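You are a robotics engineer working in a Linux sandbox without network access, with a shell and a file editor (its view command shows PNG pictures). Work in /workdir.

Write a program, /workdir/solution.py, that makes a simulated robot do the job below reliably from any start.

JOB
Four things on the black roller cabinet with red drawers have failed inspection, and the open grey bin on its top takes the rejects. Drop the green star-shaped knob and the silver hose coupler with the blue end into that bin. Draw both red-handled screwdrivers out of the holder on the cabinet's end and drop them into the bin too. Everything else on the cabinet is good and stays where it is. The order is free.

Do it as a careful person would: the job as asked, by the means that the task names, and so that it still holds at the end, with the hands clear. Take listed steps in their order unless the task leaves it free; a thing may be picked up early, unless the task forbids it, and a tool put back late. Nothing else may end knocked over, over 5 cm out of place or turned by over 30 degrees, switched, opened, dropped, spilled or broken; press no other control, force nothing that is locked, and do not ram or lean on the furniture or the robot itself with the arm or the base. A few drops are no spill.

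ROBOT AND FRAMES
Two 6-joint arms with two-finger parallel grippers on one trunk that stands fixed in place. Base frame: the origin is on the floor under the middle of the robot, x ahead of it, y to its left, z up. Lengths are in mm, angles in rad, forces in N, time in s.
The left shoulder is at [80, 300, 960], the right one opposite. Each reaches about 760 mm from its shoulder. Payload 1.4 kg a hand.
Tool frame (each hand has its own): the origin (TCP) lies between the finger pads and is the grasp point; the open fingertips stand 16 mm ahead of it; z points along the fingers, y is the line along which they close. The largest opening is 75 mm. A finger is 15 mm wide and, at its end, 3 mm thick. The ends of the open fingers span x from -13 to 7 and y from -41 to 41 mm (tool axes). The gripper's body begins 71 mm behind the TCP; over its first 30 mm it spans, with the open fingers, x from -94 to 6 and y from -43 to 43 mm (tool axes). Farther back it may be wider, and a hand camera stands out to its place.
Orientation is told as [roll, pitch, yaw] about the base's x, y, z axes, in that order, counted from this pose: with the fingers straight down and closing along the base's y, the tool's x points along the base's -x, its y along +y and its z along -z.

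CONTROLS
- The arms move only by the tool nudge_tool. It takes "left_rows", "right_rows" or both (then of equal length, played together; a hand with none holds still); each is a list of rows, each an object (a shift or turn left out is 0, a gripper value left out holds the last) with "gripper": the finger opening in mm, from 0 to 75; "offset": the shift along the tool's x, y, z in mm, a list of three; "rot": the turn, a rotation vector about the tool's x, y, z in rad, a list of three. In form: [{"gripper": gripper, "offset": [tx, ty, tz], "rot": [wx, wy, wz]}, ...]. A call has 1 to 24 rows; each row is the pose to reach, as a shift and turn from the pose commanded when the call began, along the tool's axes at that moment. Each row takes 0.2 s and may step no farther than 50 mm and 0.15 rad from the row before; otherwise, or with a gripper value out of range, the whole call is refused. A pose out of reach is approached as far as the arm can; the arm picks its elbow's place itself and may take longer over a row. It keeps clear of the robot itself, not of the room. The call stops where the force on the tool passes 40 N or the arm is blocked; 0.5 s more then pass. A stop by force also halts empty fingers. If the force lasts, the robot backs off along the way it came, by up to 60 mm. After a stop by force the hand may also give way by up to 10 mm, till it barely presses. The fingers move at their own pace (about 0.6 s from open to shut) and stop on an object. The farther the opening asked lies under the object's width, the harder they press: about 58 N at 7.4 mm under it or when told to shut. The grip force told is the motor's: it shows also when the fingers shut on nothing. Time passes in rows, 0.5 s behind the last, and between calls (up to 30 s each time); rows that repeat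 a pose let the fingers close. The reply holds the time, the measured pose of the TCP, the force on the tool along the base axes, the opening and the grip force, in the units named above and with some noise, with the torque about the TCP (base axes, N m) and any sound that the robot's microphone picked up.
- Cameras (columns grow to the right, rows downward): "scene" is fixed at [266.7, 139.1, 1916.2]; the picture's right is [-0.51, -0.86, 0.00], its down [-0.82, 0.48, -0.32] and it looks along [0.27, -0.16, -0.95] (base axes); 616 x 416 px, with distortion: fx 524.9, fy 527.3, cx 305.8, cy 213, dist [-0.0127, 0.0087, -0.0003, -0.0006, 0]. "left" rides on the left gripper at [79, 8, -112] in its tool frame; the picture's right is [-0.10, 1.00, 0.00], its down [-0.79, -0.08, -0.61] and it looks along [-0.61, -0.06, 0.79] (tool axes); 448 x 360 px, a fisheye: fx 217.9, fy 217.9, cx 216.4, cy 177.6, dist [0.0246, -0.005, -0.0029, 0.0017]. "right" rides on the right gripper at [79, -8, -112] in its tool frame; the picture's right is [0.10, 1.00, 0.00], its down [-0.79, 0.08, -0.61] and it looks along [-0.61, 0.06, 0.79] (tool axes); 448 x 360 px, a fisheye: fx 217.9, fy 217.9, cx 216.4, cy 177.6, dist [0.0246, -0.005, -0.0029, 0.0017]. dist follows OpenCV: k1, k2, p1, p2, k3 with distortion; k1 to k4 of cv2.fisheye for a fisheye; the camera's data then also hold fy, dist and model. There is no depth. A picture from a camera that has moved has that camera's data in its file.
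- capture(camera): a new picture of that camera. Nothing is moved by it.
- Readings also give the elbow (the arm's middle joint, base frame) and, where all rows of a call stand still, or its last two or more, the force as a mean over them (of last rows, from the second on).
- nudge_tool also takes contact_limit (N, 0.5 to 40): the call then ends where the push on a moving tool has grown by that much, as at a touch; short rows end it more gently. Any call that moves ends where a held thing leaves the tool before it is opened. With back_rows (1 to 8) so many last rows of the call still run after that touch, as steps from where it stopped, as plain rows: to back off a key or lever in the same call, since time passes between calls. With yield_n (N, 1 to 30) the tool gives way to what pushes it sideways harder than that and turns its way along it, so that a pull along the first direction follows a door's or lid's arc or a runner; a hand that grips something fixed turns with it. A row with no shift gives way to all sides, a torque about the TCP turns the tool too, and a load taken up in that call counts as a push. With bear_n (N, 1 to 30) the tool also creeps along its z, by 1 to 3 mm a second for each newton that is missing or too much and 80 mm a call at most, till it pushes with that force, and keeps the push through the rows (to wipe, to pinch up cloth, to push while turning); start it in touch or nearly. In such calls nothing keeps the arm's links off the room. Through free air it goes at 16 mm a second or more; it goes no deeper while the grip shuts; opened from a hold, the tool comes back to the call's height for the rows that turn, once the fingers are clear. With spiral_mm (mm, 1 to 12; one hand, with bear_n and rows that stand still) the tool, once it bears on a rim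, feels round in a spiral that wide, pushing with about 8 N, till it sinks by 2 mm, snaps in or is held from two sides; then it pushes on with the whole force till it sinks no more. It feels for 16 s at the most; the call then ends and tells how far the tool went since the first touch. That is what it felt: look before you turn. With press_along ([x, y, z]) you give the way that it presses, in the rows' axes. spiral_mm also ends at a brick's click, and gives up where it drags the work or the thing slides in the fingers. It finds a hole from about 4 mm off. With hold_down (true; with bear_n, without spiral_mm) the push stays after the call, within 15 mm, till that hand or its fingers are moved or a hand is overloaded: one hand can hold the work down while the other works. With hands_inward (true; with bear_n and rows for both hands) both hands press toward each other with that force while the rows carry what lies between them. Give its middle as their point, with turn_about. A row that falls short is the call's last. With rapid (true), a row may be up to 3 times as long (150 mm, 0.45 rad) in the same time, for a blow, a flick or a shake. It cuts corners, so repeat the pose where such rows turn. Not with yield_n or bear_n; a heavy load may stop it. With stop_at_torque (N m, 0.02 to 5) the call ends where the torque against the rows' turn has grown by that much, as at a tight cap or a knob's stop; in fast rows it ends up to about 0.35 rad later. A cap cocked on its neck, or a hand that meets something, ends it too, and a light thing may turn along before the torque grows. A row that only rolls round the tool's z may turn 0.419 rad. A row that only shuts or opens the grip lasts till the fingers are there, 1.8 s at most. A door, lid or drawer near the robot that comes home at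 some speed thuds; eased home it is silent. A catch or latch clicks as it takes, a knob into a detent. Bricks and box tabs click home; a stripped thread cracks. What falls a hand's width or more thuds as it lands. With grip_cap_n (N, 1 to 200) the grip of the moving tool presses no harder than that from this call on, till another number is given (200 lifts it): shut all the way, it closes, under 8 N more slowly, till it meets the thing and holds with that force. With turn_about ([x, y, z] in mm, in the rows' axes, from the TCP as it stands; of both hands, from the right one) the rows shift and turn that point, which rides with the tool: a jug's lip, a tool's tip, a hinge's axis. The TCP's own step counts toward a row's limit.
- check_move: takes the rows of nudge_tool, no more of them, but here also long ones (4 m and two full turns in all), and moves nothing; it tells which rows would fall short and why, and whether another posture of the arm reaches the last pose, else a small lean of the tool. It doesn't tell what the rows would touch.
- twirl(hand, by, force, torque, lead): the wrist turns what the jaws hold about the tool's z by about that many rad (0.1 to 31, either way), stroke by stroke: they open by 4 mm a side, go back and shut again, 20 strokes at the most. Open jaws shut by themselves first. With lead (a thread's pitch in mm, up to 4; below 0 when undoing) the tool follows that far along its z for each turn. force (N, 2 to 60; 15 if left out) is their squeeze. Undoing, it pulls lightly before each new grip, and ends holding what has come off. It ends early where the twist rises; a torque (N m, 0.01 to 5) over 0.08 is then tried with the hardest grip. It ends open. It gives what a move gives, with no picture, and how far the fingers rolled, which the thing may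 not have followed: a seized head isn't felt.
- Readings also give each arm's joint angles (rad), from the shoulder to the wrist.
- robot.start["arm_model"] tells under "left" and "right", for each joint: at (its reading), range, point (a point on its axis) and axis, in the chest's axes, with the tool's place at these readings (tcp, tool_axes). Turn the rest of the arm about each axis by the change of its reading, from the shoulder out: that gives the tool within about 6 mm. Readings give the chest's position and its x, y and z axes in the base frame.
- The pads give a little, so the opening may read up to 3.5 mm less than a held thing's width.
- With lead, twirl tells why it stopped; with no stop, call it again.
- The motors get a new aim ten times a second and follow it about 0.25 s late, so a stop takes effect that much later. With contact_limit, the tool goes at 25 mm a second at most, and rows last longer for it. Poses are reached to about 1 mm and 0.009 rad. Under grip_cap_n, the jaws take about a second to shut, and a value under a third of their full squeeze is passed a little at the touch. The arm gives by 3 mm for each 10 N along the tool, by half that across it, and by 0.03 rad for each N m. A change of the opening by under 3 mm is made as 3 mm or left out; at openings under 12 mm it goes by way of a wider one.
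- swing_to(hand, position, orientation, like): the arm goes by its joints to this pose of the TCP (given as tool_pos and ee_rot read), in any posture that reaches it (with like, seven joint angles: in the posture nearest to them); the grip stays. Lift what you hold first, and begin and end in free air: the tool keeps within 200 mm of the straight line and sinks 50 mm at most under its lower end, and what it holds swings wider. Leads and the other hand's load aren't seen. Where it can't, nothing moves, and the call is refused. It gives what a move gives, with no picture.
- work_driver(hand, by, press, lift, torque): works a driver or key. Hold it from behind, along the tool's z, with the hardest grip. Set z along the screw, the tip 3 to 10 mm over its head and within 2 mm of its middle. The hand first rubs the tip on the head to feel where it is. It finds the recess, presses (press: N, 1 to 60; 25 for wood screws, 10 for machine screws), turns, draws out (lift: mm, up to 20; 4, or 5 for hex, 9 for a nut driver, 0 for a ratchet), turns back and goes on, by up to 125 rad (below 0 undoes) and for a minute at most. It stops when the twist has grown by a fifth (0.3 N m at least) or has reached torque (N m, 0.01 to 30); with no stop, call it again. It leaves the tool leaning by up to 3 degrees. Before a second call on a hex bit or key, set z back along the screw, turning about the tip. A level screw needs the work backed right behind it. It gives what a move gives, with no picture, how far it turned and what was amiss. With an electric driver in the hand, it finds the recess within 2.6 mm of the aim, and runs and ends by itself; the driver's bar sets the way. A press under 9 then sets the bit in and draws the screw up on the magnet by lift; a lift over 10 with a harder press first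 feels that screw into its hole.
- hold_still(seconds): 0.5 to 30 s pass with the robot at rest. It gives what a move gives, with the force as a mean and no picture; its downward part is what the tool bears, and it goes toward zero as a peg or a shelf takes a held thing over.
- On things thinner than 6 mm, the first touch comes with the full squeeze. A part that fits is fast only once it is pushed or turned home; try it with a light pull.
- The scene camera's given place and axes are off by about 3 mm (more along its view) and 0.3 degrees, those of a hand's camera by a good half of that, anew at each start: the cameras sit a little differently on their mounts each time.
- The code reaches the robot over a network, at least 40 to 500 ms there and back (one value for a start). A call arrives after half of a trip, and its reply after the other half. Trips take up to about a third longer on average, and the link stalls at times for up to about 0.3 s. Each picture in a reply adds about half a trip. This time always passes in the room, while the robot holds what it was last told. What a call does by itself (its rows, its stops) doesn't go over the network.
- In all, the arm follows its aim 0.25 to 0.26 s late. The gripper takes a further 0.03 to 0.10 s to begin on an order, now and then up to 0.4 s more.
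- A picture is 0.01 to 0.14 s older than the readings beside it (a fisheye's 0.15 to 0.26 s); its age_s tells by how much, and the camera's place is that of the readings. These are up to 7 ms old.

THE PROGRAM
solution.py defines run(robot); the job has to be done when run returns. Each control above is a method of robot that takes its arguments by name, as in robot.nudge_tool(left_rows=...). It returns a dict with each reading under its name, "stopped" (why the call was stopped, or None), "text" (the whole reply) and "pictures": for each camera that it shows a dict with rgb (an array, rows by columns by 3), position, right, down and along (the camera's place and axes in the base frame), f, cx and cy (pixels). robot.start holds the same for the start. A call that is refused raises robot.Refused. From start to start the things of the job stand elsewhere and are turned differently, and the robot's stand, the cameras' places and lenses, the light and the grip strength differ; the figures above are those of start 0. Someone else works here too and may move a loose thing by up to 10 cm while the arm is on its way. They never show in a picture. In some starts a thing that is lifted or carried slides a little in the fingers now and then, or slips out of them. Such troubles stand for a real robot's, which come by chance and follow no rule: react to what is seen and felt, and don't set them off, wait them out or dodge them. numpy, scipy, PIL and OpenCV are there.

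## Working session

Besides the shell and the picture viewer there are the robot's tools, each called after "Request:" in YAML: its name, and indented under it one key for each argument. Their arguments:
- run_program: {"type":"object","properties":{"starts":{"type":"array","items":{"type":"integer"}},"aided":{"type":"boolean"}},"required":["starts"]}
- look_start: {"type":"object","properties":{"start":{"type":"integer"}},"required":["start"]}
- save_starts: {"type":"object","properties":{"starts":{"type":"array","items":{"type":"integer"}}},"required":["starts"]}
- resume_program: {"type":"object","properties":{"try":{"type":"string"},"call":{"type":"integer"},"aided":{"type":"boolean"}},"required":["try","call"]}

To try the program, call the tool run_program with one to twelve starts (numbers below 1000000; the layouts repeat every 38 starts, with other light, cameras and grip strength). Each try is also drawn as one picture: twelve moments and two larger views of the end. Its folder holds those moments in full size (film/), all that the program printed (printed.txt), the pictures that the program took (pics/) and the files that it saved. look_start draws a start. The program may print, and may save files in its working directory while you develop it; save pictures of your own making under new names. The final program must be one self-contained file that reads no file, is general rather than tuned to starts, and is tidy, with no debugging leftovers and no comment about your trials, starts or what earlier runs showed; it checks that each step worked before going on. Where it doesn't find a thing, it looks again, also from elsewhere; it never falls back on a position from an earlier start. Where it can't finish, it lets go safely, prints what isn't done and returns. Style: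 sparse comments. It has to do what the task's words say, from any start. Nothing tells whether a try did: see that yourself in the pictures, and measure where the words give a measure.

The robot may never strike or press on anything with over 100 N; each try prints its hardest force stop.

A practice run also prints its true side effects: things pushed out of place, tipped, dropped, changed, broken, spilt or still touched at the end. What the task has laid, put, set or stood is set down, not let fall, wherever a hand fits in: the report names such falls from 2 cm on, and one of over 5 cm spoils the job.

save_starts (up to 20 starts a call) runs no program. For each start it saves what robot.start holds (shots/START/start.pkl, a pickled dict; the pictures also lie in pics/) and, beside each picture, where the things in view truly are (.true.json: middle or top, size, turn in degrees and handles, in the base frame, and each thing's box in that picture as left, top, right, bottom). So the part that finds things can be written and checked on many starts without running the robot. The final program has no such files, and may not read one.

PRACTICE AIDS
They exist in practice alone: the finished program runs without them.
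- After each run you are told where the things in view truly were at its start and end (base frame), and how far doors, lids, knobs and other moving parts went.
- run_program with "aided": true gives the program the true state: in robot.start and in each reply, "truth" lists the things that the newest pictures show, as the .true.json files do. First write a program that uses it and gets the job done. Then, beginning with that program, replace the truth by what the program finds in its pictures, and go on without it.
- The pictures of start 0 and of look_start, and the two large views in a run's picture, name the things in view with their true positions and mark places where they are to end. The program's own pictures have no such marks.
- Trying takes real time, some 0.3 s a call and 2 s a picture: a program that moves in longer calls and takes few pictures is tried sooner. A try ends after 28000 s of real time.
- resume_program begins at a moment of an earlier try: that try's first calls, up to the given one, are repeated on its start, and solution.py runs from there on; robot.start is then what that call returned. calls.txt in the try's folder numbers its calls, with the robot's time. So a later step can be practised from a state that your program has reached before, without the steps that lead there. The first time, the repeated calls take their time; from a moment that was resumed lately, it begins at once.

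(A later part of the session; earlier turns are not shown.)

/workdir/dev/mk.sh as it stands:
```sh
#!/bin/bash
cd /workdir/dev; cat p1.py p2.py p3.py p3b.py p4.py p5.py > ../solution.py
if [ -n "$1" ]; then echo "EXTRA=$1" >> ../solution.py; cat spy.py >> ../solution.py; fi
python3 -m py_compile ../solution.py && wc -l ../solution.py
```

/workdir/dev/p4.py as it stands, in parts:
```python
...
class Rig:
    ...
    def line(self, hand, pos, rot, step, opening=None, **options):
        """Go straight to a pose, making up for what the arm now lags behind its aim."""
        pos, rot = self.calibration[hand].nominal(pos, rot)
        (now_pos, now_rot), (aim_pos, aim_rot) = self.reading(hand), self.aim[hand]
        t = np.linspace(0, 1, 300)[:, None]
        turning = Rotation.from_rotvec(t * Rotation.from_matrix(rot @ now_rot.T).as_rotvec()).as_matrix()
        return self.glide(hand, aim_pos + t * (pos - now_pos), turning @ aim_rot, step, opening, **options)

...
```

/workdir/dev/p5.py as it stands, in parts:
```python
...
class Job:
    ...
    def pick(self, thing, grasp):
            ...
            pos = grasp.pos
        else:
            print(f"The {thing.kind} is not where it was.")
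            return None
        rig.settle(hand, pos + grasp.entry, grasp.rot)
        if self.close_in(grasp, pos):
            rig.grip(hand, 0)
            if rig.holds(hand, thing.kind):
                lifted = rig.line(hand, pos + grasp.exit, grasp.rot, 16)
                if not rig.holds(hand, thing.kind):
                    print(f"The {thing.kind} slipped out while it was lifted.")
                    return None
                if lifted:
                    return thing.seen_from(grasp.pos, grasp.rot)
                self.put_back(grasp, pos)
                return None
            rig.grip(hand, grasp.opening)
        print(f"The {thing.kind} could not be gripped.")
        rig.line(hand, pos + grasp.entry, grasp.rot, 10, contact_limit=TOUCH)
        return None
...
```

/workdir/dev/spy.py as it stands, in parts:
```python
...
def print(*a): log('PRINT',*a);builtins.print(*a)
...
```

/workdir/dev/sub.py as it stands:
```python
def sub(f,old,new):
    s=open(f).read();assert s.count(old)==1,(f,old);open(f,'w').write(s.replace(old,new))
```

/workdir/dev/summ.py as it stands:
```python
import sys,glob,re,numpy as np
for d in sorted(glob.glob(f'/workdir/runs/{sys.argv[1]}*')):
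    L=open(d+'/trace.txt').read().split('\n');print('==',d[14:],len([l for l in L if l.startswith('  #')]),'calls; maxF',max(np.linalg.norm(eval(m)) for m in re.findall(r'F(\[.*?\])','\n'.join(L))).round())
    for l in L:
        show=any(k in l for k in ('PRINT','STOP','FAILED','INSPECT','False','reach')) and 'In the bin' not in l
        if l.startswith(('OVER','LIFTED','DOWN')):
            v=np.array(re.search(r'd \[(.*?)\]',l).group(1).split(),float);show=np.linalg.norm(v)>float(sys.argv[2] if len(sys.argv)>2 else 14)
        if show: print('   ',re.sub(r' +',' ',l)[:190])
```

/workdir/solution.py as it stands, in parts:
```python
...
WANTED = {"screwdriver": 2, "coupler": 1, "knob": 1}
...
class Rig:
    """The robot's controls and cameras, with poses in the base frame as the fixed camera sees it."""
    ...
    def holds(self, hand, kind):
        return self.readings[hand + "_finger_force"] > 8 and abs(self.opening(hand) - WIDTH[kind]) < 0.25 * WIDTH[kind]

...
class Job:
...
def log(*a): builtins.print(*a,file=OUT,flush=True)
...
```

Request:
run_program:
  starts: [24,25,26,28,29,30,31,32,33,34,35,36]
  aided: true

```text
start 24: the program ran to its end; ended at 214 s after 112 calls; force stops 0; side effects: none; picture: runs/012_start24/film.png
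truly, at the start (base frame, mm): quick coupler middle [389.0, -37.0, 932.0], turned 96.0 degrees; order bin middle [552.0, 42.0, 950.0], turned 135.0 degrees; star knob middle [431.0, 101.0, 910.0], turned -9.0 degrees; screwdriver middle [459.0, 245.0, 910.0], turned 153.0 degrees; screwdriver middle [484.0, 270.0, 910.0], turned 153.0 degrees; impact socket middle [445.0, -71.0, 813.0], turned 45.0 degrees; impact socket middle [410.0, -35.0, 813.0], turned 45.0 degrees; impact socket middle [375.0, 0.0, 813.0], turned 45.0 degrees; top cabinet drawer middle [603.0, -168.0, 810.0], slid to 0.0 (shut 0.0, open 360.0); bearing flange middle [636.0, -233.0, 930.0], turned 45.0 degrees; fifth cabinet drawer middle [604.0, -167.0, 730.0], slid to 0.0 (shut 0.0, open 360.0); fourth cabinet drawer middle [604.0, -167.0, 650.0], slid to 0.0 (shut 0.0, open 360.0); shop rag middle [687.0, -156.0, 912.0], its own corners [[771.0, -184.0, 901.0], [715.0, -100.0, 901.0], [604.0, -185.0, 936.0], [693.0, -108.0, 906.0]], 44% lying open; push rod middle [719.0, -296.0, 904.0], turned 60.0 degrees
truly, at the end (base frame, mm): quick coupler middle [471.0, 19.0, 921.0], turned 143.0 degrees; order bin middle [551.0, 40.0, 950.0], turned 135.0 degrees; star knob middle [530.0, 29.0, 926.0], turned 21.0 degrees; screwdriver middle [592.0, -1.0, 916.0], turned 43.0 degrees; screwdriver middle [570.0, 21.0, 916.0], turned 42.0 degrees
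truly, parts that move: top cabinet drawer slides from 0 (shut) to 360 (open) mm: 0 at the start, 0 to 0 on the way, 0 at the end; fifth cabinet drawer slides from 0 (shut) to 360 (open) mm: 0 at the start, 0 to 0 on the way, 0 at the end; fourth cabinet drawer slides from 0 (shut) to 360 (open) mm: 0 at the start, 0 to 0 on the way, 0 at the end; wrench socket turns from 0 (shut) to 360 (open) degrees: -0 at the start, -0 to -0 on the way, -0 at the end; wrench trigger slides from 0 (shut) to 6 (open) mm: -0 at the start, -0 to -0 on the way, -0 at the end
In the bin: 2 screwdriver.
In the bin: 1 coupler.
In the bin: 1 knob.

start 25: the program ran to its end; ended at 254 s after 110 calls; force stops 0; side effects: none; picture: runs/012_start25/film.png
truly, at the start (base frame, mm): quick coupler middle [352.0, 13.0, 932.0], turned -162.0 degrees; order bin middle [550.0, 6.0, 950.0], turned -44.0 degrees; star knob middle [347.0, 105.0, 910.0], turned -37.0 degrees; screwdriver middle [424.0, 281.0, 910.0], turned 153.0 degrees; screwdriver middle [448.0, 305.0, 910.0], turned 153.0 degrees; impact socket middle [445.0, -71.0, 813.0], turned 45.0 degrees; impact socket middle [410.0, -35.0, 813.0], turned 45.0 degrees; bearing flange middle [601.0, -198.0, 930.0], turned 45.0 degrees; impact socket middle [375.0, 0.0, 813.0], turned 45.0 degrees; top cabinet drawer middle [568.0, -132.0, 810.0], slid to 0.0 (shut 0.0, open 360.0); impact socket middle [339.0, 35.0, 813.0], turned 45.0 degrees; fifth cabinet drawer middle [568.0, -132.0, 730.0], slid to 0.0 (shut 0.0, open 360.0); push rod middle [684.0, -260.0, 904.0], turned 60.0 degrees; fourth cabinet drawer middle [568.0, -132.0, 650.0], slid to 0.0 (shut 0.0, open 360.0); shop rag middle [652.0,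 -120.0, 912.0], its own corners [[736.0, -148.0, 901.0], [679.0, -65.0, 901.0], [569.0, -150.0, 936.0], [657.0, -72.0, 906.0]], 44% lying open; wrench battery pack middle [712.0, -398.0, 969.0], turned 145.0 degrees
truly, at the end (base frame, mm): quick coupler middle [576.0, 27.0, 935.0], turned -134.0 degrees; order bin middle [550.0, 4.0, 950.0], turned -44.0 degrees; star knob middle [599.0, -9.0, 930.0], turned 9.0 degrees; screwdriver middle [533.0, 21.0, 916.0], turned -133.0 degrees; screwdriver middle [544.0, 6.0, 931.0], turned 81.0 degrees; bearing flange middle [601.0, -198.0, 930.0], turned 45.0 degrees
truly, parts that move: top cabinet drawer slides from 0 (shut) to 360 (open) mm: 0 at the start, 0 to 0 on the way, 0 at the end; fifth cabinet drawer slides from 0 (shut) to 360 (open) mm: 0 at the start, 0 to 0 on the way, 0 at the end; fourth cabinet drawer slides from 0 (shut) to 360 (open) mm: 0 at the start, 0 to 0 on the way, 0 at the end; wrench socket turns from 0 (shut) to 360 (open) degrees: -0 at the start, -0 to -0 on the way, -0 at the end; wrench trigger slides from 0 (shut) to 6 (open) mm: -0 at the start, -0 to -0 on the way, -0 at the end; wrench direction slider slides from 0 (shut) to 16 (open) mm: 0 at the start, 0 to 0 on the way, 0 at the end
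In the bin: 2 screwdriver.
In the bin: 1 coupler.
In the bin: 1 knob.

start 26: the program ran to its end; ended at 248 s after 124 calls; force stops 0; side effects: none; picture: runs/012_start26/film.png
truly, at the start (base frame, mm): quick coupler middle [395.0, -103.0, 932.0], turned -164.0 degrees; order bin middle [545.0, 18.0, 950.0], turned -26.0 degrees; star knob middle [370.0, 52.0, 910.0], turned 45.0 degrees; screwdriver middle [424.0, 210.0, 910.0], turned 153.0 degrees; screwdriver middle [448.0, 235.0, 910.0], turned 153.0 degrees; impact socket middle [339.0, -35.0, 813.0], turned 45.0 degrees; top cabinet drawer middle [568.0, -203.0, 810.0], slid to 0.0 (shut 0.0, open 360.0); bearing flange middle [601.0, -269.0, 930.0], turned 45.0 degrees; fifth cabinet drawer middle [568.0, -202.0, 730.0], slid to 0.0 (shut 0.0, open 360.0); shop rag middle [652.0, -191.0, 912.0], its own corners [[736.0, -219.0, 901.0], [679.0, -136.0, 901.0], [569.0, -220.0, 936.0], [657.0, -143.0, 906.0]], 44% lying open; fourth cabinet drawer middle [568.0, -202.0, 650.0], slid to 0.0 (shut 0.0, open 360.0); push rod middle [684.0, -331.0, 904.0], turned 60.0 degrees; third cabinet drawer middle [561.0, -210.0, 546.0], slid to 0.0 (shut 0.0, open 360.0); wrench battery pack middle [712.0, -469.0, 969.0], turned 145.0 degrees
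truly, at the end (base frame, mm): quick coupler middle [552.0, 109.0, 924.0], turned 45.0 degrees; order bin middle [546.0, 18.0, 950.0], turned -25.0 degrees; star knob middle [543.0, 43.0, 920.0], turned 59.0 degrees; screwdriver middle [569.0, 11.0, 916.0], turned 78.0 degrees; screwdriver middle [508.0, 34.0, 916.0], turned 79.0 degrees; bearing flange middle [601.0, -269.0, 930.0], turned 45.0 degrees
truly, parts that move: top cabinet drawer slides from 0 (shut) to 360 (open) mm: 0 at the start, 0 to 0 on the way, 0 at the end; fifth cabinet drawer slides from 0 (shut) to 360 (open) mm: 0 at the start, 0 to 0 on the way, 0 at the end; fourth cabinet drawer slides from 0 (shut) to 360 (open) mm: 0 at the start, 0 to 0 on the way, 0 at the end; third cabinet drawer slides from 0 (shut) to 360 (open) mm: 0 at the start, 0 to 0 on the way, 0 at the end; wrench socket turns from 0 (shut) to 360 (open) degrees: -0 at the start, -0 to -0 on the way, -0 at the end; wrench trigger slides from 0 (shut) to 6 (open) mm: -0 at the start, -0 to -0 on the way, -0 at the end; wrench direction slider slides from 0 (shut) to 16 (open) mm: 0 at the start, 0 to 0 on the way, 0 at the end
In the bin: 2 screwdriver.
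In the bin: 1 coupler.
In the bin: 1 knob.

start 28: the program ran to its end; ended at 229 s after 112 calls; force stops 0; side effects: none; picture: runs/012_start28/film.png
truly, at the start (base frame, mm): quick coupler middle [438.0, -227.0, 932.0], turned 133.0 degrees; order bin middle [580.0, -8.0, 950.0], turned 177.0 degrees; star knob middle [529.0, -169.0, 910.0], turned -89.0 degrees; screwdriver middle [351.0, 48.0, 910.0], turned -162.0 degrees; screwdriver middle [351.0, 83.0, 910.0], turned -162.0 degrees
truly, at the end (base frame, mm): quick coupler middle [583.0, 56.0, 921.0], turned -56.0 degrees; order bin middle [581.0, -9.0, 950.0], turned 177.0 degrees; star knob middle [586.0, -10.0, 914.0], turned -141.0 degrees; screwdriver middle [628.0, -12.0, 916.0], turned 93.0 degrees; screwdriver middle [539.0, -9.0, 916.0], turned -83.0 degrees
truly, parts that move: wrench socket turns from 0 (shut) to 360 (open) degrees: -0 at the start, -0 to -0 on the way, -0 at the end; top cabinet drawer slides from 0 (shut) to 360 (open) mm: 0 at the start, 0 to 0 on the way, 0 at the end; fifth cabinet drawer slides from 0 (shut) to 360 (open) mm: 0 at the start, 0 to 0 on the way, 0 at the end; wrench trigger slides from 0 (shut) to 6 (open) mm: -0 at the start, -0 to -0 on the way, -0 at the end; wrench direction slider slides from 0 (shut) to 16 (open) mm: 0 at the start, 0 to 0 on the way, 0 at the end; fourth cabinet drawer slides from 0 (shut) to 360 (open) mm: 0 at the start, 0 to 0 on the way, 0 at the end; third cabinet drawer slides from 0 (shut) to 360 (open) mm: 0 at the start, 0 to 0 on the way, 0 at the end
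In the bin: 2 screwdriver.
In the bin: 1 coupler.
In the bin: 1 knob.

start 29: the program ran to its end; ended at 209 s after 107 calls; force stops 0; side effects: none; picture: runs/012_start29/film.png
truly, at the start (base frame, mm): quick coupler middle [436.0, 21.0, 932.0], turned 139.0 degrees; order bin middle [605.0, -54.0, 950.0], turned 159.0 degrees; star knob middle [487.0, 79.0, 910.0], turned -27.0 degrees; screwdriver middle [530.0, 245.0, 910.0], turned 153.0 degrees; screwdriver middle [554.0, 270.0, 910.0], turned 153.0 degrees; impact socket middle [516.0, -71.0, 813.0], turned 45.0 degrees; impact socket middle [481.0, -35.0, 813.0], turned 45.0 degrees; impact socket middle [445.0, 0.0, 813.0], turned 45.0 degrees; top cabinet drawer middle [674.0, -168.0, 810.0], slid to 0.0 (shut 0.0, open 360.0); bearing flange middle [707.0, -233.0, 930.0], turned 45.0 degrees; fifth cabinet drawer middle [674.0, -167.0, 730.0], slid to 0.0 (shut 0.0, open 360.0); fourth cabinet drawer middle [674.0, -167.0, 650.0], slid to 0.0 (shut 0.0, open 360.0); shop rag middle [758.0, -156.0, 912.0], its own corners [[842.0, -184.0, 901.0], [785.0, -100.0, 901.0], [675.0, -185.0, 936.0], [763.0, -108.0, 906.0]], 44% lying open; push rod middle [790.0, -296.0, 904.0], turned 60.0 degrees; wrench battery pack middle [818.0, -433.0, 969.0], turned 145.0 degrees
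truly, at the end (base frame, mm): quick coupler middle [636.0, -68.0, 931.0], turned -121.0 degrees; order bin middle [603.0, -52.0, 950.0], turned 158.0 degrees; star knob middle [608.0, -138.0, 930.0], turned 42.0 degrees; screwdriver middle [615.0, -63.0, 916.0], turned 45.0 degrees; screwdriver middle [608.0, -35.0, 916.0], turned 35.0 degrees
truly, parts that move: top cabinet drawer slides from 0 (shut) to 360 (open) mm: 0 at the start, 0 to 0 on the way, 0 at the end; fifth cabinet drawer slides from 0 (shut) to 360 (open) mm: 0 at the start, 0 to 0 on the way, 0 at the end; fourth cabinet drawer slides from 0 (shut) to 360 (open) mm: 0 at the start, 0 to 0 on the way, 0 at the end; wrench socket turns from 0 (shut) to 360 (open) degrees: -0 at the start, -0 to -0 on the way, -0 at the end; wrench trigger slides from 0 (shut) to 6 (open) mm: -0 at the start, -0 to -0 on the way, -0 at the end
In the bin: 2 screwdriver.
In the bin: 1 coupler.
In the bin: 1 knob.

start 30: the program ran to its end; ended at 210 s after 107 calls; force stops 0; side effects: none; picture: runs/012_start30/film.png
truly, at the start (base frame, mm): quick coupler middle [474.0, -148.0, 932.0], turned -1.0 degrees; order bin middle [596.0, 15.0, 950.0], turned -52.0 degrees; star knob middle [412.0, 27.0, 910.0], turned -60.0 degrees; screwdriver middle [494.0, 210.0, 910.0], turned 153.0 degrees; screwdriver middle [519.0, 235.0, 910.0], turned 14.0 degrees; impact socket middle [445.0, -71.0, 813.0], turned 45.0 degrees; impact socket middle [410.0, -35.0, 813.0], turned 45.0 degrees; top cabinet drawer middle [639.0, -203.0, 810.0], slid to 0.0 (shut 0.0, open 360.0); bearing flange middle [672.0, -269.0, 930.0], turned 45.0 degrees; fifth cabinet drawer middle [639.0, -202.0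, 730.0], slid to 0.0 (shut 0.0, open 360.0); fourth cabinet drawer middle [639.0, -202.0, 650.0], slid to 0.0 (shut 0.0, open 360.0); shop rag middle [722.0, -191.0, 912.0], its own corners [[806.0, -219.0, 901.0], [750.0, -136.0, 901.0], [639.0, -220.0, 936.0], [728.0, -143.0, 906.0]], 44% lying open
truly, at the end (base frame, mm): quick coupler middle [543.0, -39.0, 921.0], turned 144.0 degrees; order bin middle [598.0, 13.0, 950.0], turned -52.0 degrees; star knob middle [598.0, 30.0, 928.0], turned -40.0 degrees; screwdriver middle [569.0, 48.0, 916.0], turned 50.0 degrees; screwdriver middle [613.0, 15.0, 916.0], turned 67.0 degrees
truly, parts that move: top cabinet drawer slides from 0 (shut) to 360 (open) mm: 0 at the start, 0 to 0 on the way, 0 at the end; fifth cabinet drawer slides from 0 (shut) to 360 (open) mm: 0 at the start, 0 to 0 on the way, 0 at the end; fourth cabinet drawer slides from 0 (shut) to 360 (open) mm: 0 at the start, 0 to 0 on the way, 0 at the end; wrench socket turns from 0 (shut) to 360 (open) degrees: -0 at the start, -0 to -0 on the way, -0 at the end; wrench trigger slides from 0 (shut) to 6 (open) mm: -0 at the start, -0 to -0 on the way, -0 at the end; wrench direction slider slides from 0 (shut) to 16 (open) mm: 0 at the start, 0 to 0 on the way, 0 at the end; third cabinet drawer slides from 0 (shut) to 360 (open) mm: 0 at the start, 0 to 0 on the way, 0 at the end
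In the bin: 2 screwdriver.
In the bin: 1 coupler.
In the bin: 1 knob.

start 31: the program ran to its end; ended at 216 s after 108 calls; force stops 0; side effects: none; picture: runs/012_start31/film.png
truly, at the start (base frame, mm): quick coupler middle [417.0, -69.0, 932.0], turned -136.0 degrees; order bin middle [615.0, -17.0, 950.0], turned -81.0 degrees; star knob middle [417.0, 22.0, 910.0], turned 135.0 degrees; screwdriver middle [494.0, 210.0, 910.0], turned 153.0 degrees; screwdriver middle [519.0, 235.0, 910.0], turned 153.0 degrees; impact socket middle [445.0, -71.0, 813.0], turned 45.0 degrees; impact socket middle [410.0, -35.0, 813.0], turned 45.0 degrees; top cabinet drawer middle [639.0, -203.0, 810.0], slid to 0.0 (shut 0.0, open 360.0); bearing flange middle [672.0, -269.0, 930.0], turned 45.0 degrees; fifth cabinet drawer middle [639.0, -202.0, 730.0], slid to 0.0 (shut 0.0, open 360.0); fourth cabinet drawer middle [639.0, -202.0, 650.0], slid to 0.0 (shut 0.0, open 360.0); shop rag middle [722.0, -191.0, 912.0], its own corners [[806.0, -219.0, 901.0], [750.0, -136.0, 901.0], [639.0, -220.0, 936.0], [728.0, -143.0, 906.0]], 44% lying open; push rod middle [754.0, -331.0, 904.0], turned 60.0 degrees
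truly, at the end (base frame, mm): quick coupler middle [539.0, 24.0, 921.0], turned 100.0 degrees; order bin middle [615.0, -17.0, 950.0], turned -82.0 degrees; star knob middle [540.0, -21.0, 930.0], turned 130.0 degrees; screwdriver middle [607.0, -3.0, 916.0], turned 37.0 degrees; screwdriver middle [631.0, -20.0, 916.0], turned 40.0 degrees
truly, parts that move: top cabinet drawer slides from 0 (shut) to 360 (open) mm: 0 at the start, 0 to 0 on the way, 0 at the end; fifth cabinet drawer slides from 0 (shut) to 360 (open) mm: 0 at the start, 0 to 0 on the way, 0 at the end; fourth cabinet drawer slides from 0 (shut) to 360 (open) mm: 0 at the start, 0 to 0 on the way, 0 at the end; wrench socket turns from 0 (shut) to 360 (open) degrees: -0 at the start, -0 to -0 on the way, -0 at the end; wrench trigger slides from 0 (shut) to 6 (open) mm: -0 at the start, -0 to -0 on the way, -0 at the end; wrench direction slider slides from 0 (shut) to 16 (open) mm: 0 at the start, 0 to 0 on the way, 0 at the end
In the bin: 2 screwdriver.
In the bin: 1 coupler.
In the bin: 1 knob.

start 32: the program ran to its end; ended at 191 s after 104 calls; force stops 0; side effects: none; picture: runs/012_start32/film.png
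truly, at the start (base frame, mm): quick coupler middle [489.0, -93.0, 932.0], turned -56.0 degrees; order bin middle [600.0, -24.0, 950.0], turned -137.0 degrees; star knob middle [467.0, 79.0, 910.0], turned -12.0 degrees; screwdriver middle [530.0, 245.0, 910.0], turned 153.0 degrees; screwdriver middle [554.0, 270.0, 910.0], turned 153.0 degrees; impact socket middle [516.0, -71.0, 813.0], turned 45.0 degrees; impact socket middle [481.0, -35.0, 813.0], turned 45.0 degrees; impact socket middle [445.0, 0.0, 813.0], turned 45.0 degrees; top cabinet drawer middle [674.0, -168.0, 810.0], slid to 0.0 (shut 0.0, open 360.0); bearing flange middle [707.0, -233.0, 930.0], turned 45.0 degrees; fifth cabinet drawer middle [674.0, -167.0, 730.0], slid to 0.0 (shut 0.0, open 360.0); fourth cabinet drawer middle [674.0, -167.0, 650.0], slid to 0.0 (shut 0.0, open 360.0); shop rag middle [758.0, -156.0, 912.0], its own corners [[842.0, -184.0, 901.0], [785.0, -100.0, 901.0], [675.0, -185.0, 936.0], [763.0, -108.0, 906.0]], 44% lying open; push rod middle [790.0, -296.0, 904.0], turned 60.0 degrees; wrench battery pack middle [818.0, -433.0, 969.0], turned 145.0 degrees
truly, at the end (base frame, mm): quick coupler middle [571.0, 18.0, 936.0], turned -70.0 degrees; order bin middle [601.0, -23.0, 950.0], turned -138.0 degrees; star knob middle [602.0, -70.0, 914.0], turned -3.0 degrees; screwdriver middle [620.0, -18.0, 916.0], turned -71.0 degrees; screwdriver middle [557.0, -63.0, 916.0], turned -51.0 degrees
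truly, parts that move: top cabinet drawer slides from 0 (shut) to 360 (open) mm: 0 at the start, 0 to 0 on the way, 0 at the end; fifth cabinet drawer slides from 0 (shut) to 360 (open) mm: 0 at the start, 0 to 0 on the way, 0 at the end; fourth cabinet drawer slides from 0 (shut) to 360 (open) mm: 0 at the start, 0 to 0 on the way, 0 at the end; wrench socket turns from 0 (shut) to 360 (open) degrees: -0 at the start, -0 to -0 on the way, -0 at the end; wrench trigger slides from 0 (shut) to 6 (open) mm: -0 at the start, -0 to -0 on the way, -0 at the end; third cabinet drawer slides from 0 (shut) to 360 (open) mm: 0 at the start, 0 to 0 on the way, 0 at the end
In the bin: 2 screwdriver.
In the bin: 1 coupler.
In the bin: 1 knob.

start 33: the program ran to its end; ended at 246 s after 111 calls; force stops 0; side effects: none; picture: runs/012_start33/film.png
truly, at the start (base frame, mm): quick coupler middle [367.0, -11.0, 932.0], turned -122.0 degrees; order bin middle [578.0, 30.0, 950.0], turned 145.0 degrees; star knob middle [454.0, 121.0, 910.0], turned -140.0 degrees; screwdriver middle [459.0, 245.0, 910.0], turned 153.0 degrees; screwdriver middle [484.0, 270.0, 910.0], turned 153.0 degrees; impact socket middle [445.0, -71.0, 813.0], turned 45.0 degrees; impact socket middle [410.0, -35.0, 813.0], turned 45.0 degrees; impact socket middle [375.0, 0.0, 813.0], turned 45.0 degrees; top cabinet drawer middle [603.0, -168.0, 810.0], slid to 0.0 (shut 0.0, open 360.0); bearing flange middle [636.0, -233.0, 930.0], turned 45.0 degrees; fifth cabinet drawer middle [604.0, -167.0, 730.0], slid to 0.0 (shut 0.0, open 360.0); fourth cabinet drawer middle [604.0, -167.0, 650.0], slid to 0.0 (shut 0.0, open 360.0); shop rag middle [687.0, -156.0, 912.0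], its own corners [[771.0, -184.0, 901.0], [715.0, -100.0, 901.0], [604.0, -185.0, 936.0], [693.0, -108.0, 906.0]], 44% lying open; push rod middle [719.0, -296.0, 904.0], turned 60.0 degrees
truly, at the end (base frame, mm): quick coupler middle [546.0, 29.0, 921.0], turned -141.0 degrees; order bin middle [578.0, 27.0, 950.0], turned 145.0 degrees; star knob middle [578.0, 4.0, 944.0], turned -101.0 degrees; screwdriver middle [624.0, -5.0, 916.0], turned 54.0 degrees; screwdriver middle [602.0, 10.0, 916.0], turned 48.0 degrees
truly, parts that move: top cabinet drawer slides from 0 (shut) to 360 (open) mm: 0 at the start, 0 to 0 on the way, 0 at the end; fifth cabinet drawer slides from 0 (shut) to 360 (open) mm: 0 at the start, 0 to 0 on the way, 0 at the end; fourth cabinet drawer slides from 0 (shut) to 360 (open) mm: 0 at the start, 0 to 0 on the way, 0 at the end; wrench socket turns from 0 (shut) to 360 (open) degrees: -0 at the start, -0 to -0 on the way, -0 at the end; wrench trigger slides from 0 (shut) to 6 (open) mm: -0 at the start, -0 to -0 on the way, -0 at the end
In the bin: 2 screwdriver.
In the bin: 1 coupler.
In the bin: 1 knob.

start 34: the program ran to its end; ended at 248 s after 111 calls; force stops 0; side effects: none; picture: runs/012_start34/film.png
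truly, at the start (base frame, mm): quick coupler middle [382.0, -144.0, 932.0], turned 170.0 degrees; order bin middle [598.0, 11.0, 950.0], turned -43.0 degrees; star knob middle [336.0, 21.0, 910.0], turned -32.0 degrees; screwdriver middle [424.0, 210.0, 910.0], turned 153.0 degrees; screwdriver middle [448.0, 235.0, 910.0], turned 153.0 degrees; top cabinet drawer middle [568.0, -203.0, 810.0], slid to 0.0 (shut 0.0, open 360.0); bearing flange middle [601.0, -269.0, 930.0], turned 45.0 degrees; fifth cabinet drawer middle [568.0, -202.0, 730.0], slid to 0.0 (shut 0.0, open 360.0); shop rag middle [652.0, -191.0, 912.0], its own corners [[736.0, -219.0, 901.0], [679.0, -136.0, 901.0], [569.0, -220.0, 936.0], [657.0, -143.0, 906.0]], 44% lying open; fourth cabinet drawer middle [568.0, -202.0, 650.0], slid to 0.0 (shut 0.0, open 360.0); push rod middle [684.0, -331.0, 904.0], turned 60.0 degrees; third cabinet drawer middle [561.0, -210.0, 546.0], slid to 0.0 (shut 0.0, open 360.0); wrench battery pack middle [712.0, -469.0, 969.0], turned 145.0 degrees; wrench socket middle [742.0, -231.0, 973.0], turned to -0.0 degrees (shut 0.0, open 360.0)
truly, at the end (base frame, mm): quick coupler middle [518.0, -19.0, 941.0], turned 19.0 degrees; order bin middle [597.0, 12.0, 950.0], turned -43.0 degrees; star knob middle [522.0, -6.0, 914.0], turned -9.0 degrees; screwdriver middle [581.0, 15.0, 916.0], turned 76.0 degrees; screwdriver middle [609.0, 28.0, 916.0], turned 82.0 degrees; bearing flange middle [601.0, -269.0, 930.0], turned 45.0 degrees; wrench battery pack middle [712.0, -469.0, 969.0], turned 145.0 degrees
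truly, parts that move: top cabinet drawer slides from 0 (shut) to 360 (open) mm: 0 at the start, 0 to 0 on the way, 0 at the end; fifth cabinet drawer slides from 0 (shut) to 360 (open) mm: 0 at the start, 0 to 0 on the way, 0 at the end; fourth cabinet drawer slides from 0 (shut) to 360 (open) mm: 0 at the start, 0 to 0 on the way, 0 at the end; third cabinet drawer slides from 0 (shut) to 360 (open) mm: 0 at the start, 0 to 0 on the way, 0 at the end; wrench socket turns from 0 (shut) to 360 (open) degrees: -0 at the start, -0 to -0 on the way, -0 at the end; wrench trigger slides from 0 (shut) to 6 (open) mm: -0 at the start, -0 to -0 on the way, -0 at the end; wrench direction slider slides from 0 (shut) to 16 (open) mm: 0 at the start, 0 to 0 on the way, 0 at the end
In the bin: 2 screwdriver.
In the bin: 1 coupler.
In the bin: 1 knob.

start 35: the program ran to its end; ended at 231 s after 113 calls; force stops 0; side effects: none; picture: runs/012_start35/film.png
truly, at the start (base frame, mm): quick coupler middle [399.0, -198.0, 932.0], turned -88.0 degrees; order bin middle [602.0, -2.0, 950.0], turned -141.0 degrees; star knob middle [389.0, -18.0, 910.0], turned -109.0 degrees; screwdriver middle [424.0, 139.0, 910.0], turned 153.0 degrees; screwdriver middle [448.0, 164.0, 910.0], turned 153.0 degrees; impact socket middle [375.0, -141.0, 813.0], turned 45.0 degrees; impact socket middle [339.0, -106.0, 813.0], turned 45.0 degrees; top cabinet drawer middle [568.0, -274.0, 810.0], slid to 0.0 (shut 0.0, open 360.0); bearing flange middle [601.0, -339.0, 930.0], turned 45.0 degrees; fifth cabinet drawer middle [568.0, -273.0, 730.0], slid to 0.0 (shut 0.0, open 360.0); fourth cabinet drawer middle [568.0, -273.0, 650.0], slid to 0.0 (shut 0.0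, open 360.0); shop rag middle [652.0, -262.0, 912.0], its own corners [[736.0, -290.0, 901.0], [679.0, -206.0, 901.0], [569.0, -291.0, 936.0], [657.0, -214.0, 906.0]], 44% lying open; push rod middle [684.0, -402.0, 904.0], turned 60.0 degrees; third cabinet drawer middle [561.0, -281.0, 546.0], slid to 0.0 (shut 0.0, open 360.0)
truly, at the end (base frame, mm): quick coupler middle [527.0, 29.0, 921.0], turned -69.0 degrees; order bin middle [601.0, -2.0, 950.0], turned -140.0 degrees; star knob middle [527.0, 67.0, 928.0], turned -140.0 degrees; screwdriver middle [632.0, 27.0, 916.0], turned 117.0 degrees; screwdriver middle [604.0, -9.0, 916.0], turned -80.0 degrees; bearing flange middle [601.0, -339.0, 930.0], turned 45.0 degrees
truly, parts that move: top cabinet drawer slides from 0 (shut) to 360 (open) mm: 0 at the start, 0 to 0 on the way, 0 at the end; fifth cabinet drawer slides from 0 (shut) to 360 (open) mm: 0 at the start, 0 to 0 on the way, 0 at the end; fourth cabinet drawer slides from 0 (shut) to 360 (open) mm: 0 at the start, 0 to 0 on the way, 0 at the end; third cabinet drawer slides from 0 (shut) to 360 (open) mm: 0 at the start, 0 to 0 on the way, 0 at the end; wrench socket turns from 0 (shut) to 360 (open) degrees: -0 at the start, -0 to -0 on the way, -0 at the end; wrench trigger slides from 0 (shut) to 6 (open) mm: -0 at the start, -0 to -0 on the way, -0 at the end; wrench direction slider slides from 0 (shut) to 16 (open) mm: 0 at the start, 0 to 0 on the way, 0 at the end
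In the bin: 2 screwdriver.
In the bin: 1 coupler.
In the bin: 1 knob.

start 36: the program ran to its end; ended at 227 s after 113 calls; force stops 0; side effects: none; picture: runs/012_start36/film.png
truly, at the start (base frame, mm): quick coupler middle [409.0, -114.0, 932.0], turned -37.0 degrees; order bin middle [584.0, -47.0, 950.0], turned 131.0 degrees; star knob middle [356.0, -63.0, 910.0], turned -103.0 degrees; screwdriver middle [459.0, 175.0, 910.0], turned 153.0 degrees; screwdriver middle [484.0, 199.0, 910.0], turned 153.0 degrees; top cabinet drawer middle [603.0, -238.0, 810.0], slid to 0.0 (shut 0.0, open 360.0); bearing flange middle [636.0, -304.0, 930.0], turned 45.0 degrees; fifth cabinet drawer middle [604.0, -238.0, 730.0], slid to 0.0 (shut 0.0, open 360.0); fourth cabinet drawer middle [604.0, -238.0, 650.0], slid to 0.0 (shut 0.0, open 360.0); shop rag middle [687.0, -226.0, 912.0], its own corners [[771.0, -254.0, 901.0], [715.0, -171.0, 901.0], [604.0, -256.0, 936.0], [693.0, -179.0, 906.0]], 44% lying open; push rod middle [719.0, -366.0, 904.0], turned 60.0 degrees; third cabinet drawer middle [596.0, -245.0, 546.0], slid to 0.0 (shut 0.0, open 360.0)
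truly, at the end (base frame, mm): quick coupler middle [583.0, -117.0, 936.0], turned 105.0 degrees; order bin middle [585.0, -46.0, 950.0], turned 131.0 degrees; star knob middle [633.0, -59.0, 926.0], turned -93.0 degrees; screwdriver middle [598.0, -66.0, 916.0], turned 23.0 degrees; screwdriver middle [596.0, -39.0, 916.0], turned 13.0 degrees; bearing flange middle [636.0, -304.0, 930.0], turned 45.0 degrees
truly, parts that move: top cabinet drawer slides from 0 (shut) to 360 (open) mm: 0 at the start, 0 to 0 on the way, 0 at the end; fifth cabinet drawer slides from 0 (shut) to 360 (open) mm: 0 at the start, 0 to 0 on the way, 0 at the end; fourth cabinet drawer slides from 0 (shut) to 360 (open) mm: 0 at the start, 0 to 0 on the way, 0 at the end; third cabinet drawer slides from 0 (shut) to 360 (open) mm: 0 at the start, 0 to 0 on the way, 0 at the end; wrench socket turns from 0 (shut) to 360 (open) degrees: -0 at the start, -0 to -0 on the way, -0 at the end; wrench trigger slides from 0 (shut) to 6 (open) mm: -0 at the start, -0 to -0 on the way, -0 at the end; wrench direction slider slides from 0 (shut) to 16 (open) mm: 0 at the start, 0 to 0 on the way, 0 at the end
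In the bin: 2 screwdriver.
In the bin: 1 coupler.
In the bin: 1 knob.
```

```bash
cd /workdir/dev && python3 summ.py 012 11 | cut -c1-170; cat > t24.py <<'E'
import pickle,glob,numpy as np,sys
np.set_printoptions(precision=1,suppress=True,linewidth=200)
R=sum([pickle.load(open(f,'rb')) for f in glob.glob(f'../runs/{sys.argv[1]}*/lags.pkl')],[])
for step in sorted({r[0] for r in R}):
    S=[r for r in R if r[0]==step]
    mv,lag0,miss=(np.array([r[i] for r in S]) for i in (2,3,4));lag1=miss+lag0
    u=mv/np.linalg.norm(mv,axis=1,keepdims=True)
    def st(e):
        al=(e*u).sum(1);la=np.linalg.norm(e-al[:,None]*u,axis=1);return f'along {al.mean():.1f}±{al.std():.1f} [{al.min():.0f},{al.max():.0f}] lat rms {np.sqrt((la**2).mean()):.1f} max {la.max():.0f}'
    print(step,len(S),'len',np.linalg.norm(mv,axis=1).mean().round(),'lag0 max',np.linalg.norm(lag0,axis=1).max().round())
    for k in (1,.5,0): print('    comp',k,st(miss+(1-k)*lag0))
E
python3 t24.py 012
```

```text
== 012_start24 112 calls; maxF 15.0
    OVER sc d [ -7.5 -15.5 -3.1] own [-3.7 14.5 9. ] z [993.0, 1151.0] pred tip 1019.0 tilt 130 pred 59.0
    DOWN sc d [ -8.1 -14.5 -6.6] own [-0.8 16.2 7.4] z [889.0, 1050.0] pred tip 921.0 tilt 127 pred 60.0
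== 012_start25 110 calls; maxF 15.0
== 012_start26 124 calls; maxF 15.0
    OVER co d [ 0.7 -11.9 0.8] own [-8.7 -8.1 -0.4] z [1014.0, 1085.0] pred tip 867.0 tilt 13 pred 12.0
== 012_start28 112 calls; maxF 15.0
== 012_start29 107 calls; maxF 17.0
== 012_start30 107 calls; maxF 15.0
== 012_start31 108 calls; maxF 12.0
== 012_start32 104 calls; maxF 12.0
== 012_start33 111 calls; maxF 13.0
== 012_start34 111 calls; maxF 13.0
    OVER sc d [-3.6 8.8 -5.8] own [ 5.3 -3.1 -9.3] z [997.0, 1118.0] pred tip 1028.0 tilt 118 pred 71.0
== 012_start35 113 calls; maxF 14.0
== 012_start36 113 calls; maxF 16.0
5 96 len 27.0 lag0 max 27.0
    comp 1 along -0.8±2.6 [-11,4] lat rms 1.5 max 4
    comp 0.5 along -0.2±4.1 [-6,13] lat rms 2.4 max 7
    comp 0 along 0.4±8.1 [-9,24] lat rms 4.7 max 13
6 64 len 6.0 lag0 max 16.0
    comp 1 along 0.1±2.2 [-4,6] lat rms 1.8 max 5
    comp 0.5 along -1.1±3.1 [-8,7] lat rms 2.3 max 5
    comp 0 along -2.2±5.0 [-12,15] lat rms 4.1 max 9
10 96 len 50.0 lag0 max 16.0
    comp 1 along 0.5±6.1 [-6,19] lat rms 3.2 max 8
    comp 0.5 along 0.7±7.0 [-8,21] lat rms 3.7 max 11
    comp 0 along 0.9±8.4 [-9,26] lat rms 5.5 max 17
12 48 len 92.0 lag0 max 22.0
    comp 1 along 0.4±13.3 [-17,24] lat rms 3.8 max 13
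    comp 0.5 along -1.4±9.5 [-15,14] lat rms 2.6 max 8
    comp 0 along -3.2±6.2 [-12,7] lat rms 2.8 max 6
16 48 len 116.0 lag0 max 9.0
    comp 1 along -10.0±5.8 [-24,3] lat rms 3.6 max 9
    comp 0.5 along -8.5±4.9 [-21,1] lat rms 3.3 max 8
    comp 0 along -6.9±4.6 [-18,5] lat rms 3.3 max 8
25 24 len 90.0 lag0 max 0.0
    comp 1 along -4.9±0.7 [-6,-3] lat rms 1.3 max 2
    comp 0.5 along -4.9±0.7 [-6,-3] lat rms 1.3 max 2
    comp 0 along -4.9±0.7 [-6,-3] lat rms 1.3 max 2
```

```bash
cd /workdir/dev && grep -h "LIFTED sc" ../runs/0{09,10,12}*/trace.txt | sed 's/.*z \[\([0-9]*\).*/\1/' | sort -n | tr '\n' ' '; echo; grep -h "DOWN sc" ../runs/0{09,10,12}*/trace.txt | sed 's/.*z \[\([0-9]*\).*/\1/' | sort -n | tr '\n' ' '; python3 - <<'E'
import pickle,glob,numpy as np,sys
np.set_printoptions(precision=1,suppress=True,linewidth=200)
for f in sorted(glob.glob('../runs/012*/lags.pkl')):
    for step,r,mv,lag0,miss,q in pickle.load(open(f,'rb')):
        al=miss@mv/np.linalg.norm(mv)
        if step in(10,5,16) and abs(al)>(9 if step!=16 else 17): print(f[8:-9],step,mv,lag0,miss,q)
E
```

```text
920 922 923 929 930 931 933 934 936 937 938 938 940 940 940 940 940 942 942 943 943 943 943 943 944 944 945 945 945 945 945 945 945 946 946 946 946 946 947 947 947 947 947 947 948 948 948 948 949 949 949 949 949 950 950 950 951 951 951 951 952 953 953 954 954 955 955 958 
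889 890 891 893 894 894 895 895 895 896 896 896 897 898 898 899 899 899 899 899 899 899 900 900 900 900 900 901 902 902 902 902 902 902 902 902 902 903 903 904 904 904 904 904 904 905 905 905 905 906 906 906 906 907 907 908 908 908 909 909 910 910 912 914 914 917 918 930 012_start24 16 [ -9.1 -11.2  74.4] [0.9 0.1 4.9] [ -4.7  -1.9 -18.3] [ 0.7  0.3  1.5  0.9 -0.1 -0.2]
012_start25 10 [  3.3  -5.3 -64. ] [-3.6  5.5 -5.5] [  1.6  -2.5 -10.7] [-0.8  0.6  1.2  0.4 -0.3  0.9]
012_start26 10 [  4.7   0.2 -67.3] [-4.1  0.1 -2.1] [  0.2  -0.8 -13.6] [0.5 0.5 1.2 0.8 0.2 1.8]
012_start26 16 [ -0.   -1.4 155.6] [-3.  -0.7  5.8] [  1.6   1.6 -24.2] [1.1 0.7 0.9 0.1 0.5 0.1]
012_start26 10 [  5.   -0.6 -64.3] [-4.4  1.  -4.9] [ -0.2  -1.2 -12.9] [0.6 0.5 1.2 0.7 0.5 1.7]
012_start26 10 [  1.5  -6.  -40.1] [-1.8  0.9  4.4] [ 2.   0.3 -9.9] [-0.8  0.7  1.   1.   0.3  0.5]
012_start30 10 [  3.   -4.1 -66.6] [-2.8  3.9 -2.8] [  2.5  -3.4 -14.5] [-0.7  0.7  1.1  0.5 -0.4  1. ]
012_start30 16 [ -2.1   1.7 154.2] [-2.8  0.   1.1] [  3.4  -0.4 -18.2] [-0.4  0.1  1.8 -0.1 -1.  -0.2]
012_start30 10 [  1.3  -4.2 -63. ] [-1.   4.  -6.4] [  0.5  -2.  -14.9] [-0.7  0.7  1.2  0.3 -0.1  1.1]
012_start31 10 [  4.3  -1.8 -41.8] [-4.1  1.6 -8.5] [  0.4  -0.4 -14.1] [-0.7  0.7  1.   0.7 -0.1  1.6]
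012_start31 10 [  0.8  -4.3 -58.5] [ -0.8   4.3 -11. ] [ -0.6  -0.  -15.8] [-0.6  0.7  1.1  0.4  0.1  1.4]
012_start32 10 [  4.7  -1.  -54.6] [-4.6  0.9 -5.2] [  0.9  -0.6 -15.9] [-0.4  0.6  1.2  0.6 -0.2 -1.8]
012_start32 10 [  1.5  -6.8 -65.2] [-1.5  6.8 -4.3] [  1.5  -2.6 -13.9] [-0.5  0.6  1.1  0.7 -0.3 -1.8]
012_start32 16 [-10.9 -10.7  74.9] [ 0.2 -0.6  4.8] [ -4.1   0.3 -19.4] [ 0.4  0.5  1.2  1.  -0.2 -0.3]
012_start34 10 [  4.3   0.1 -71.2] [-4.4 -0.2  1.5] [ -0.7  -0.5 -18.8] [0.5 0.6 1.2 0.7 0.4 1.9]
012_start34 10 [  2.7   1.3 -60.8] [-2.8 -1.3 -8.7] [ -1.2   0.2 -11.3] [0.6 0.6 1.2 0.6 0.6 1.8]
012_start35 10 [  2.7  -1.6 -67.3] [-2.2  1.4 -2.2] [ -1.4  -1.1 -16.1] [-0.3  0.6  1.1  0.7  0.2 -1.8]
012_start35 5 [ 10.3   5.7 -23. ] [ -4.3  -2.7 -16.3] [-2.2 -0.4 11.7] [0.6 0.8 0.8 0.7 0.  0. ]
012_start36 16 [-14.7  -5.   73.4] [-1.8  0.8  8.7] [ -3.1  -4.  -20.3] [0.5 0.1 1.6 0.9 0.1 0.2]
012_start36 10 [  8.2   2.6 -47.4] [-7.1 -2.1 -5.8] [  0.6   1.8 -11.2] [ 0.4  0.6  1.1  0.7 -0.  -0. ]
```

```bash
cd /workdir/dev && python3 - <<'E'
from sub import sub
sub('p5.py','''                lifted = rig.line(hand, pos + grasp.exit, grasp.rot, 16)
''','''                lifted = rig.line(hand, pos + grasp.exit, grasp.rot, 16)
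                if lifted and rig.miss(hand, pos + grasp.exit) > 7:
                    lifted = rig.line(hand, pos + grasp.exit, grasp.rot, 10)
''')
E
for s in 21 27; do grep -i -B5 -A3 "slip\|left the tool\|leaves" ../runs/006_start$s/trace.txt | cut -c1-330; done
```

```text
  #71 116.2 l n6 [527.8, 38.5, 921.2] F[-6.2, 4.0, 0.3] op75.0 g0.0 
  #72 117.0 l n1 [528.0, 38.3, 921.0] F[-7.7, 4.2, -0.9] op75.0 g0.0 
  #74 119.0 l n4 [531.7, 36.0, 921.0] F[-2.4, 2.2, 2.2] op52.7 g55.3 
grip 52.7
  #76 120.7 l n5 [526.0, 39.1, 923.2] F[5.7, -1.4, -0.8] op52.7 g55.4 
  #77 123.3 l n6 [514.5, 52.6, 992.6] F[-0.1, 1.4, 0.3] op0.0 g38.9 stopped in row 6 (left hand): the held thing left the tool; the commanded pose is now the measured one stopped in row 6 (left hand): the held thing left the tool; the commanded pose is now the measured one
screwdriver [600.0, -125.0, 916.0] -76.0 3 [895.0, 938.0] off_bin -58
screwdriver [564.0, -147.0, 916.0] -71.0 90 [895.0, 938.0] off_bin -44
star knob [528.0, 44.0, 910.0] 132.0 0 [900.0, 920.0] off_bin 54
  #79 144.9 r n6 [399.6, -15.8, 1015.4] F[-0.4, -4.2, -3.7] op35.6 g0.0 
screwdriver [607.0, -77.0, 916.0] 34.0 135 [888.0, 945.0] off_bin -48
screwdriver [604.0, -52.0, 920.0] 11.0 180 [904.0, 936.0] off_bin -68
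star knob [490.0, 103.0, 910.0] -69.0 0 [900.0, 920.0] off_bin 114
quick coupler [454.0, 30.0, 917.0] 137.0 88 [897.0, 937.0] off_bin 88
  #82 147.2 r n16 [400.7, -15.6, 1022.4] F[-0.4, -0.5, 0.3] op0.0 g38.7 stopped in row 1 (right hand): the held thing left the tool; the commanded pose is now the measured one stopped in row 1 (right hand): the held thing left the tool; the commanded pose is now the measured one
  #83 151.4 r n16 [294.9, -442.7, 1128.6] F[2.8, -0.2, 3.3] op75.0 g0.1 
screwdriver [607.0, -77.0, 916.0] 34.0 135 [888.0, 945.0] off_bin -48
screwdriver [604.0, -52.0, 920.0] 11.0 180 [904.0, 936.0] off_bin -68
```

```bash
cd /workdir/dev && cat > inject.py <<'E'

_glide=Rig.glide;_pick=Job.pick;PLAN={};NOW=[None,0]
def pick(j,thing,grasp):
    if not PLAN:
        rng=np.random.default_rng(int(j.world.bin.pos[0]*1000)%100000)
        for k in WANTED: PLAN[k]=[('lift',rng.uniform(.6,1)),('carry',rng.uniform(0.02,.35)),('carry',rng.uniform(.2,.7))][rng.integers(3)]
        log('PLAN',PLAN)
    NOW[:]=[thing.kind,0];return _pick(j,thing,grasp)
def glide(rig,hand,pos,rot,step,opening=None,**o):
    k=NOW[0]
    if k and PLAN.get(k) and rig.holds(hand,k) and step==(16 if PLAN[k][0]=='lift' else 34):
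        n=max(int(len(pos)*PLAN[k][1]),3);log('PRINT INJECT',k,PLAN[k]);PLAN[k]=None
        _glide(rig,hand,pos[:n],rot[:n],step,opening,**o)
        _grip(rig,hand,75);_grip(rig,hand,0);return False
    return _glide(rig,hand,pos,rot,step,opening,**o)
Rig.glide=glide;Job.pick=pick
E
./mk.sh 0 && cat inject.py >> ../solution.py && python3 -m py_compile ../solution.py
```

```text
1409 ../solution.py
```

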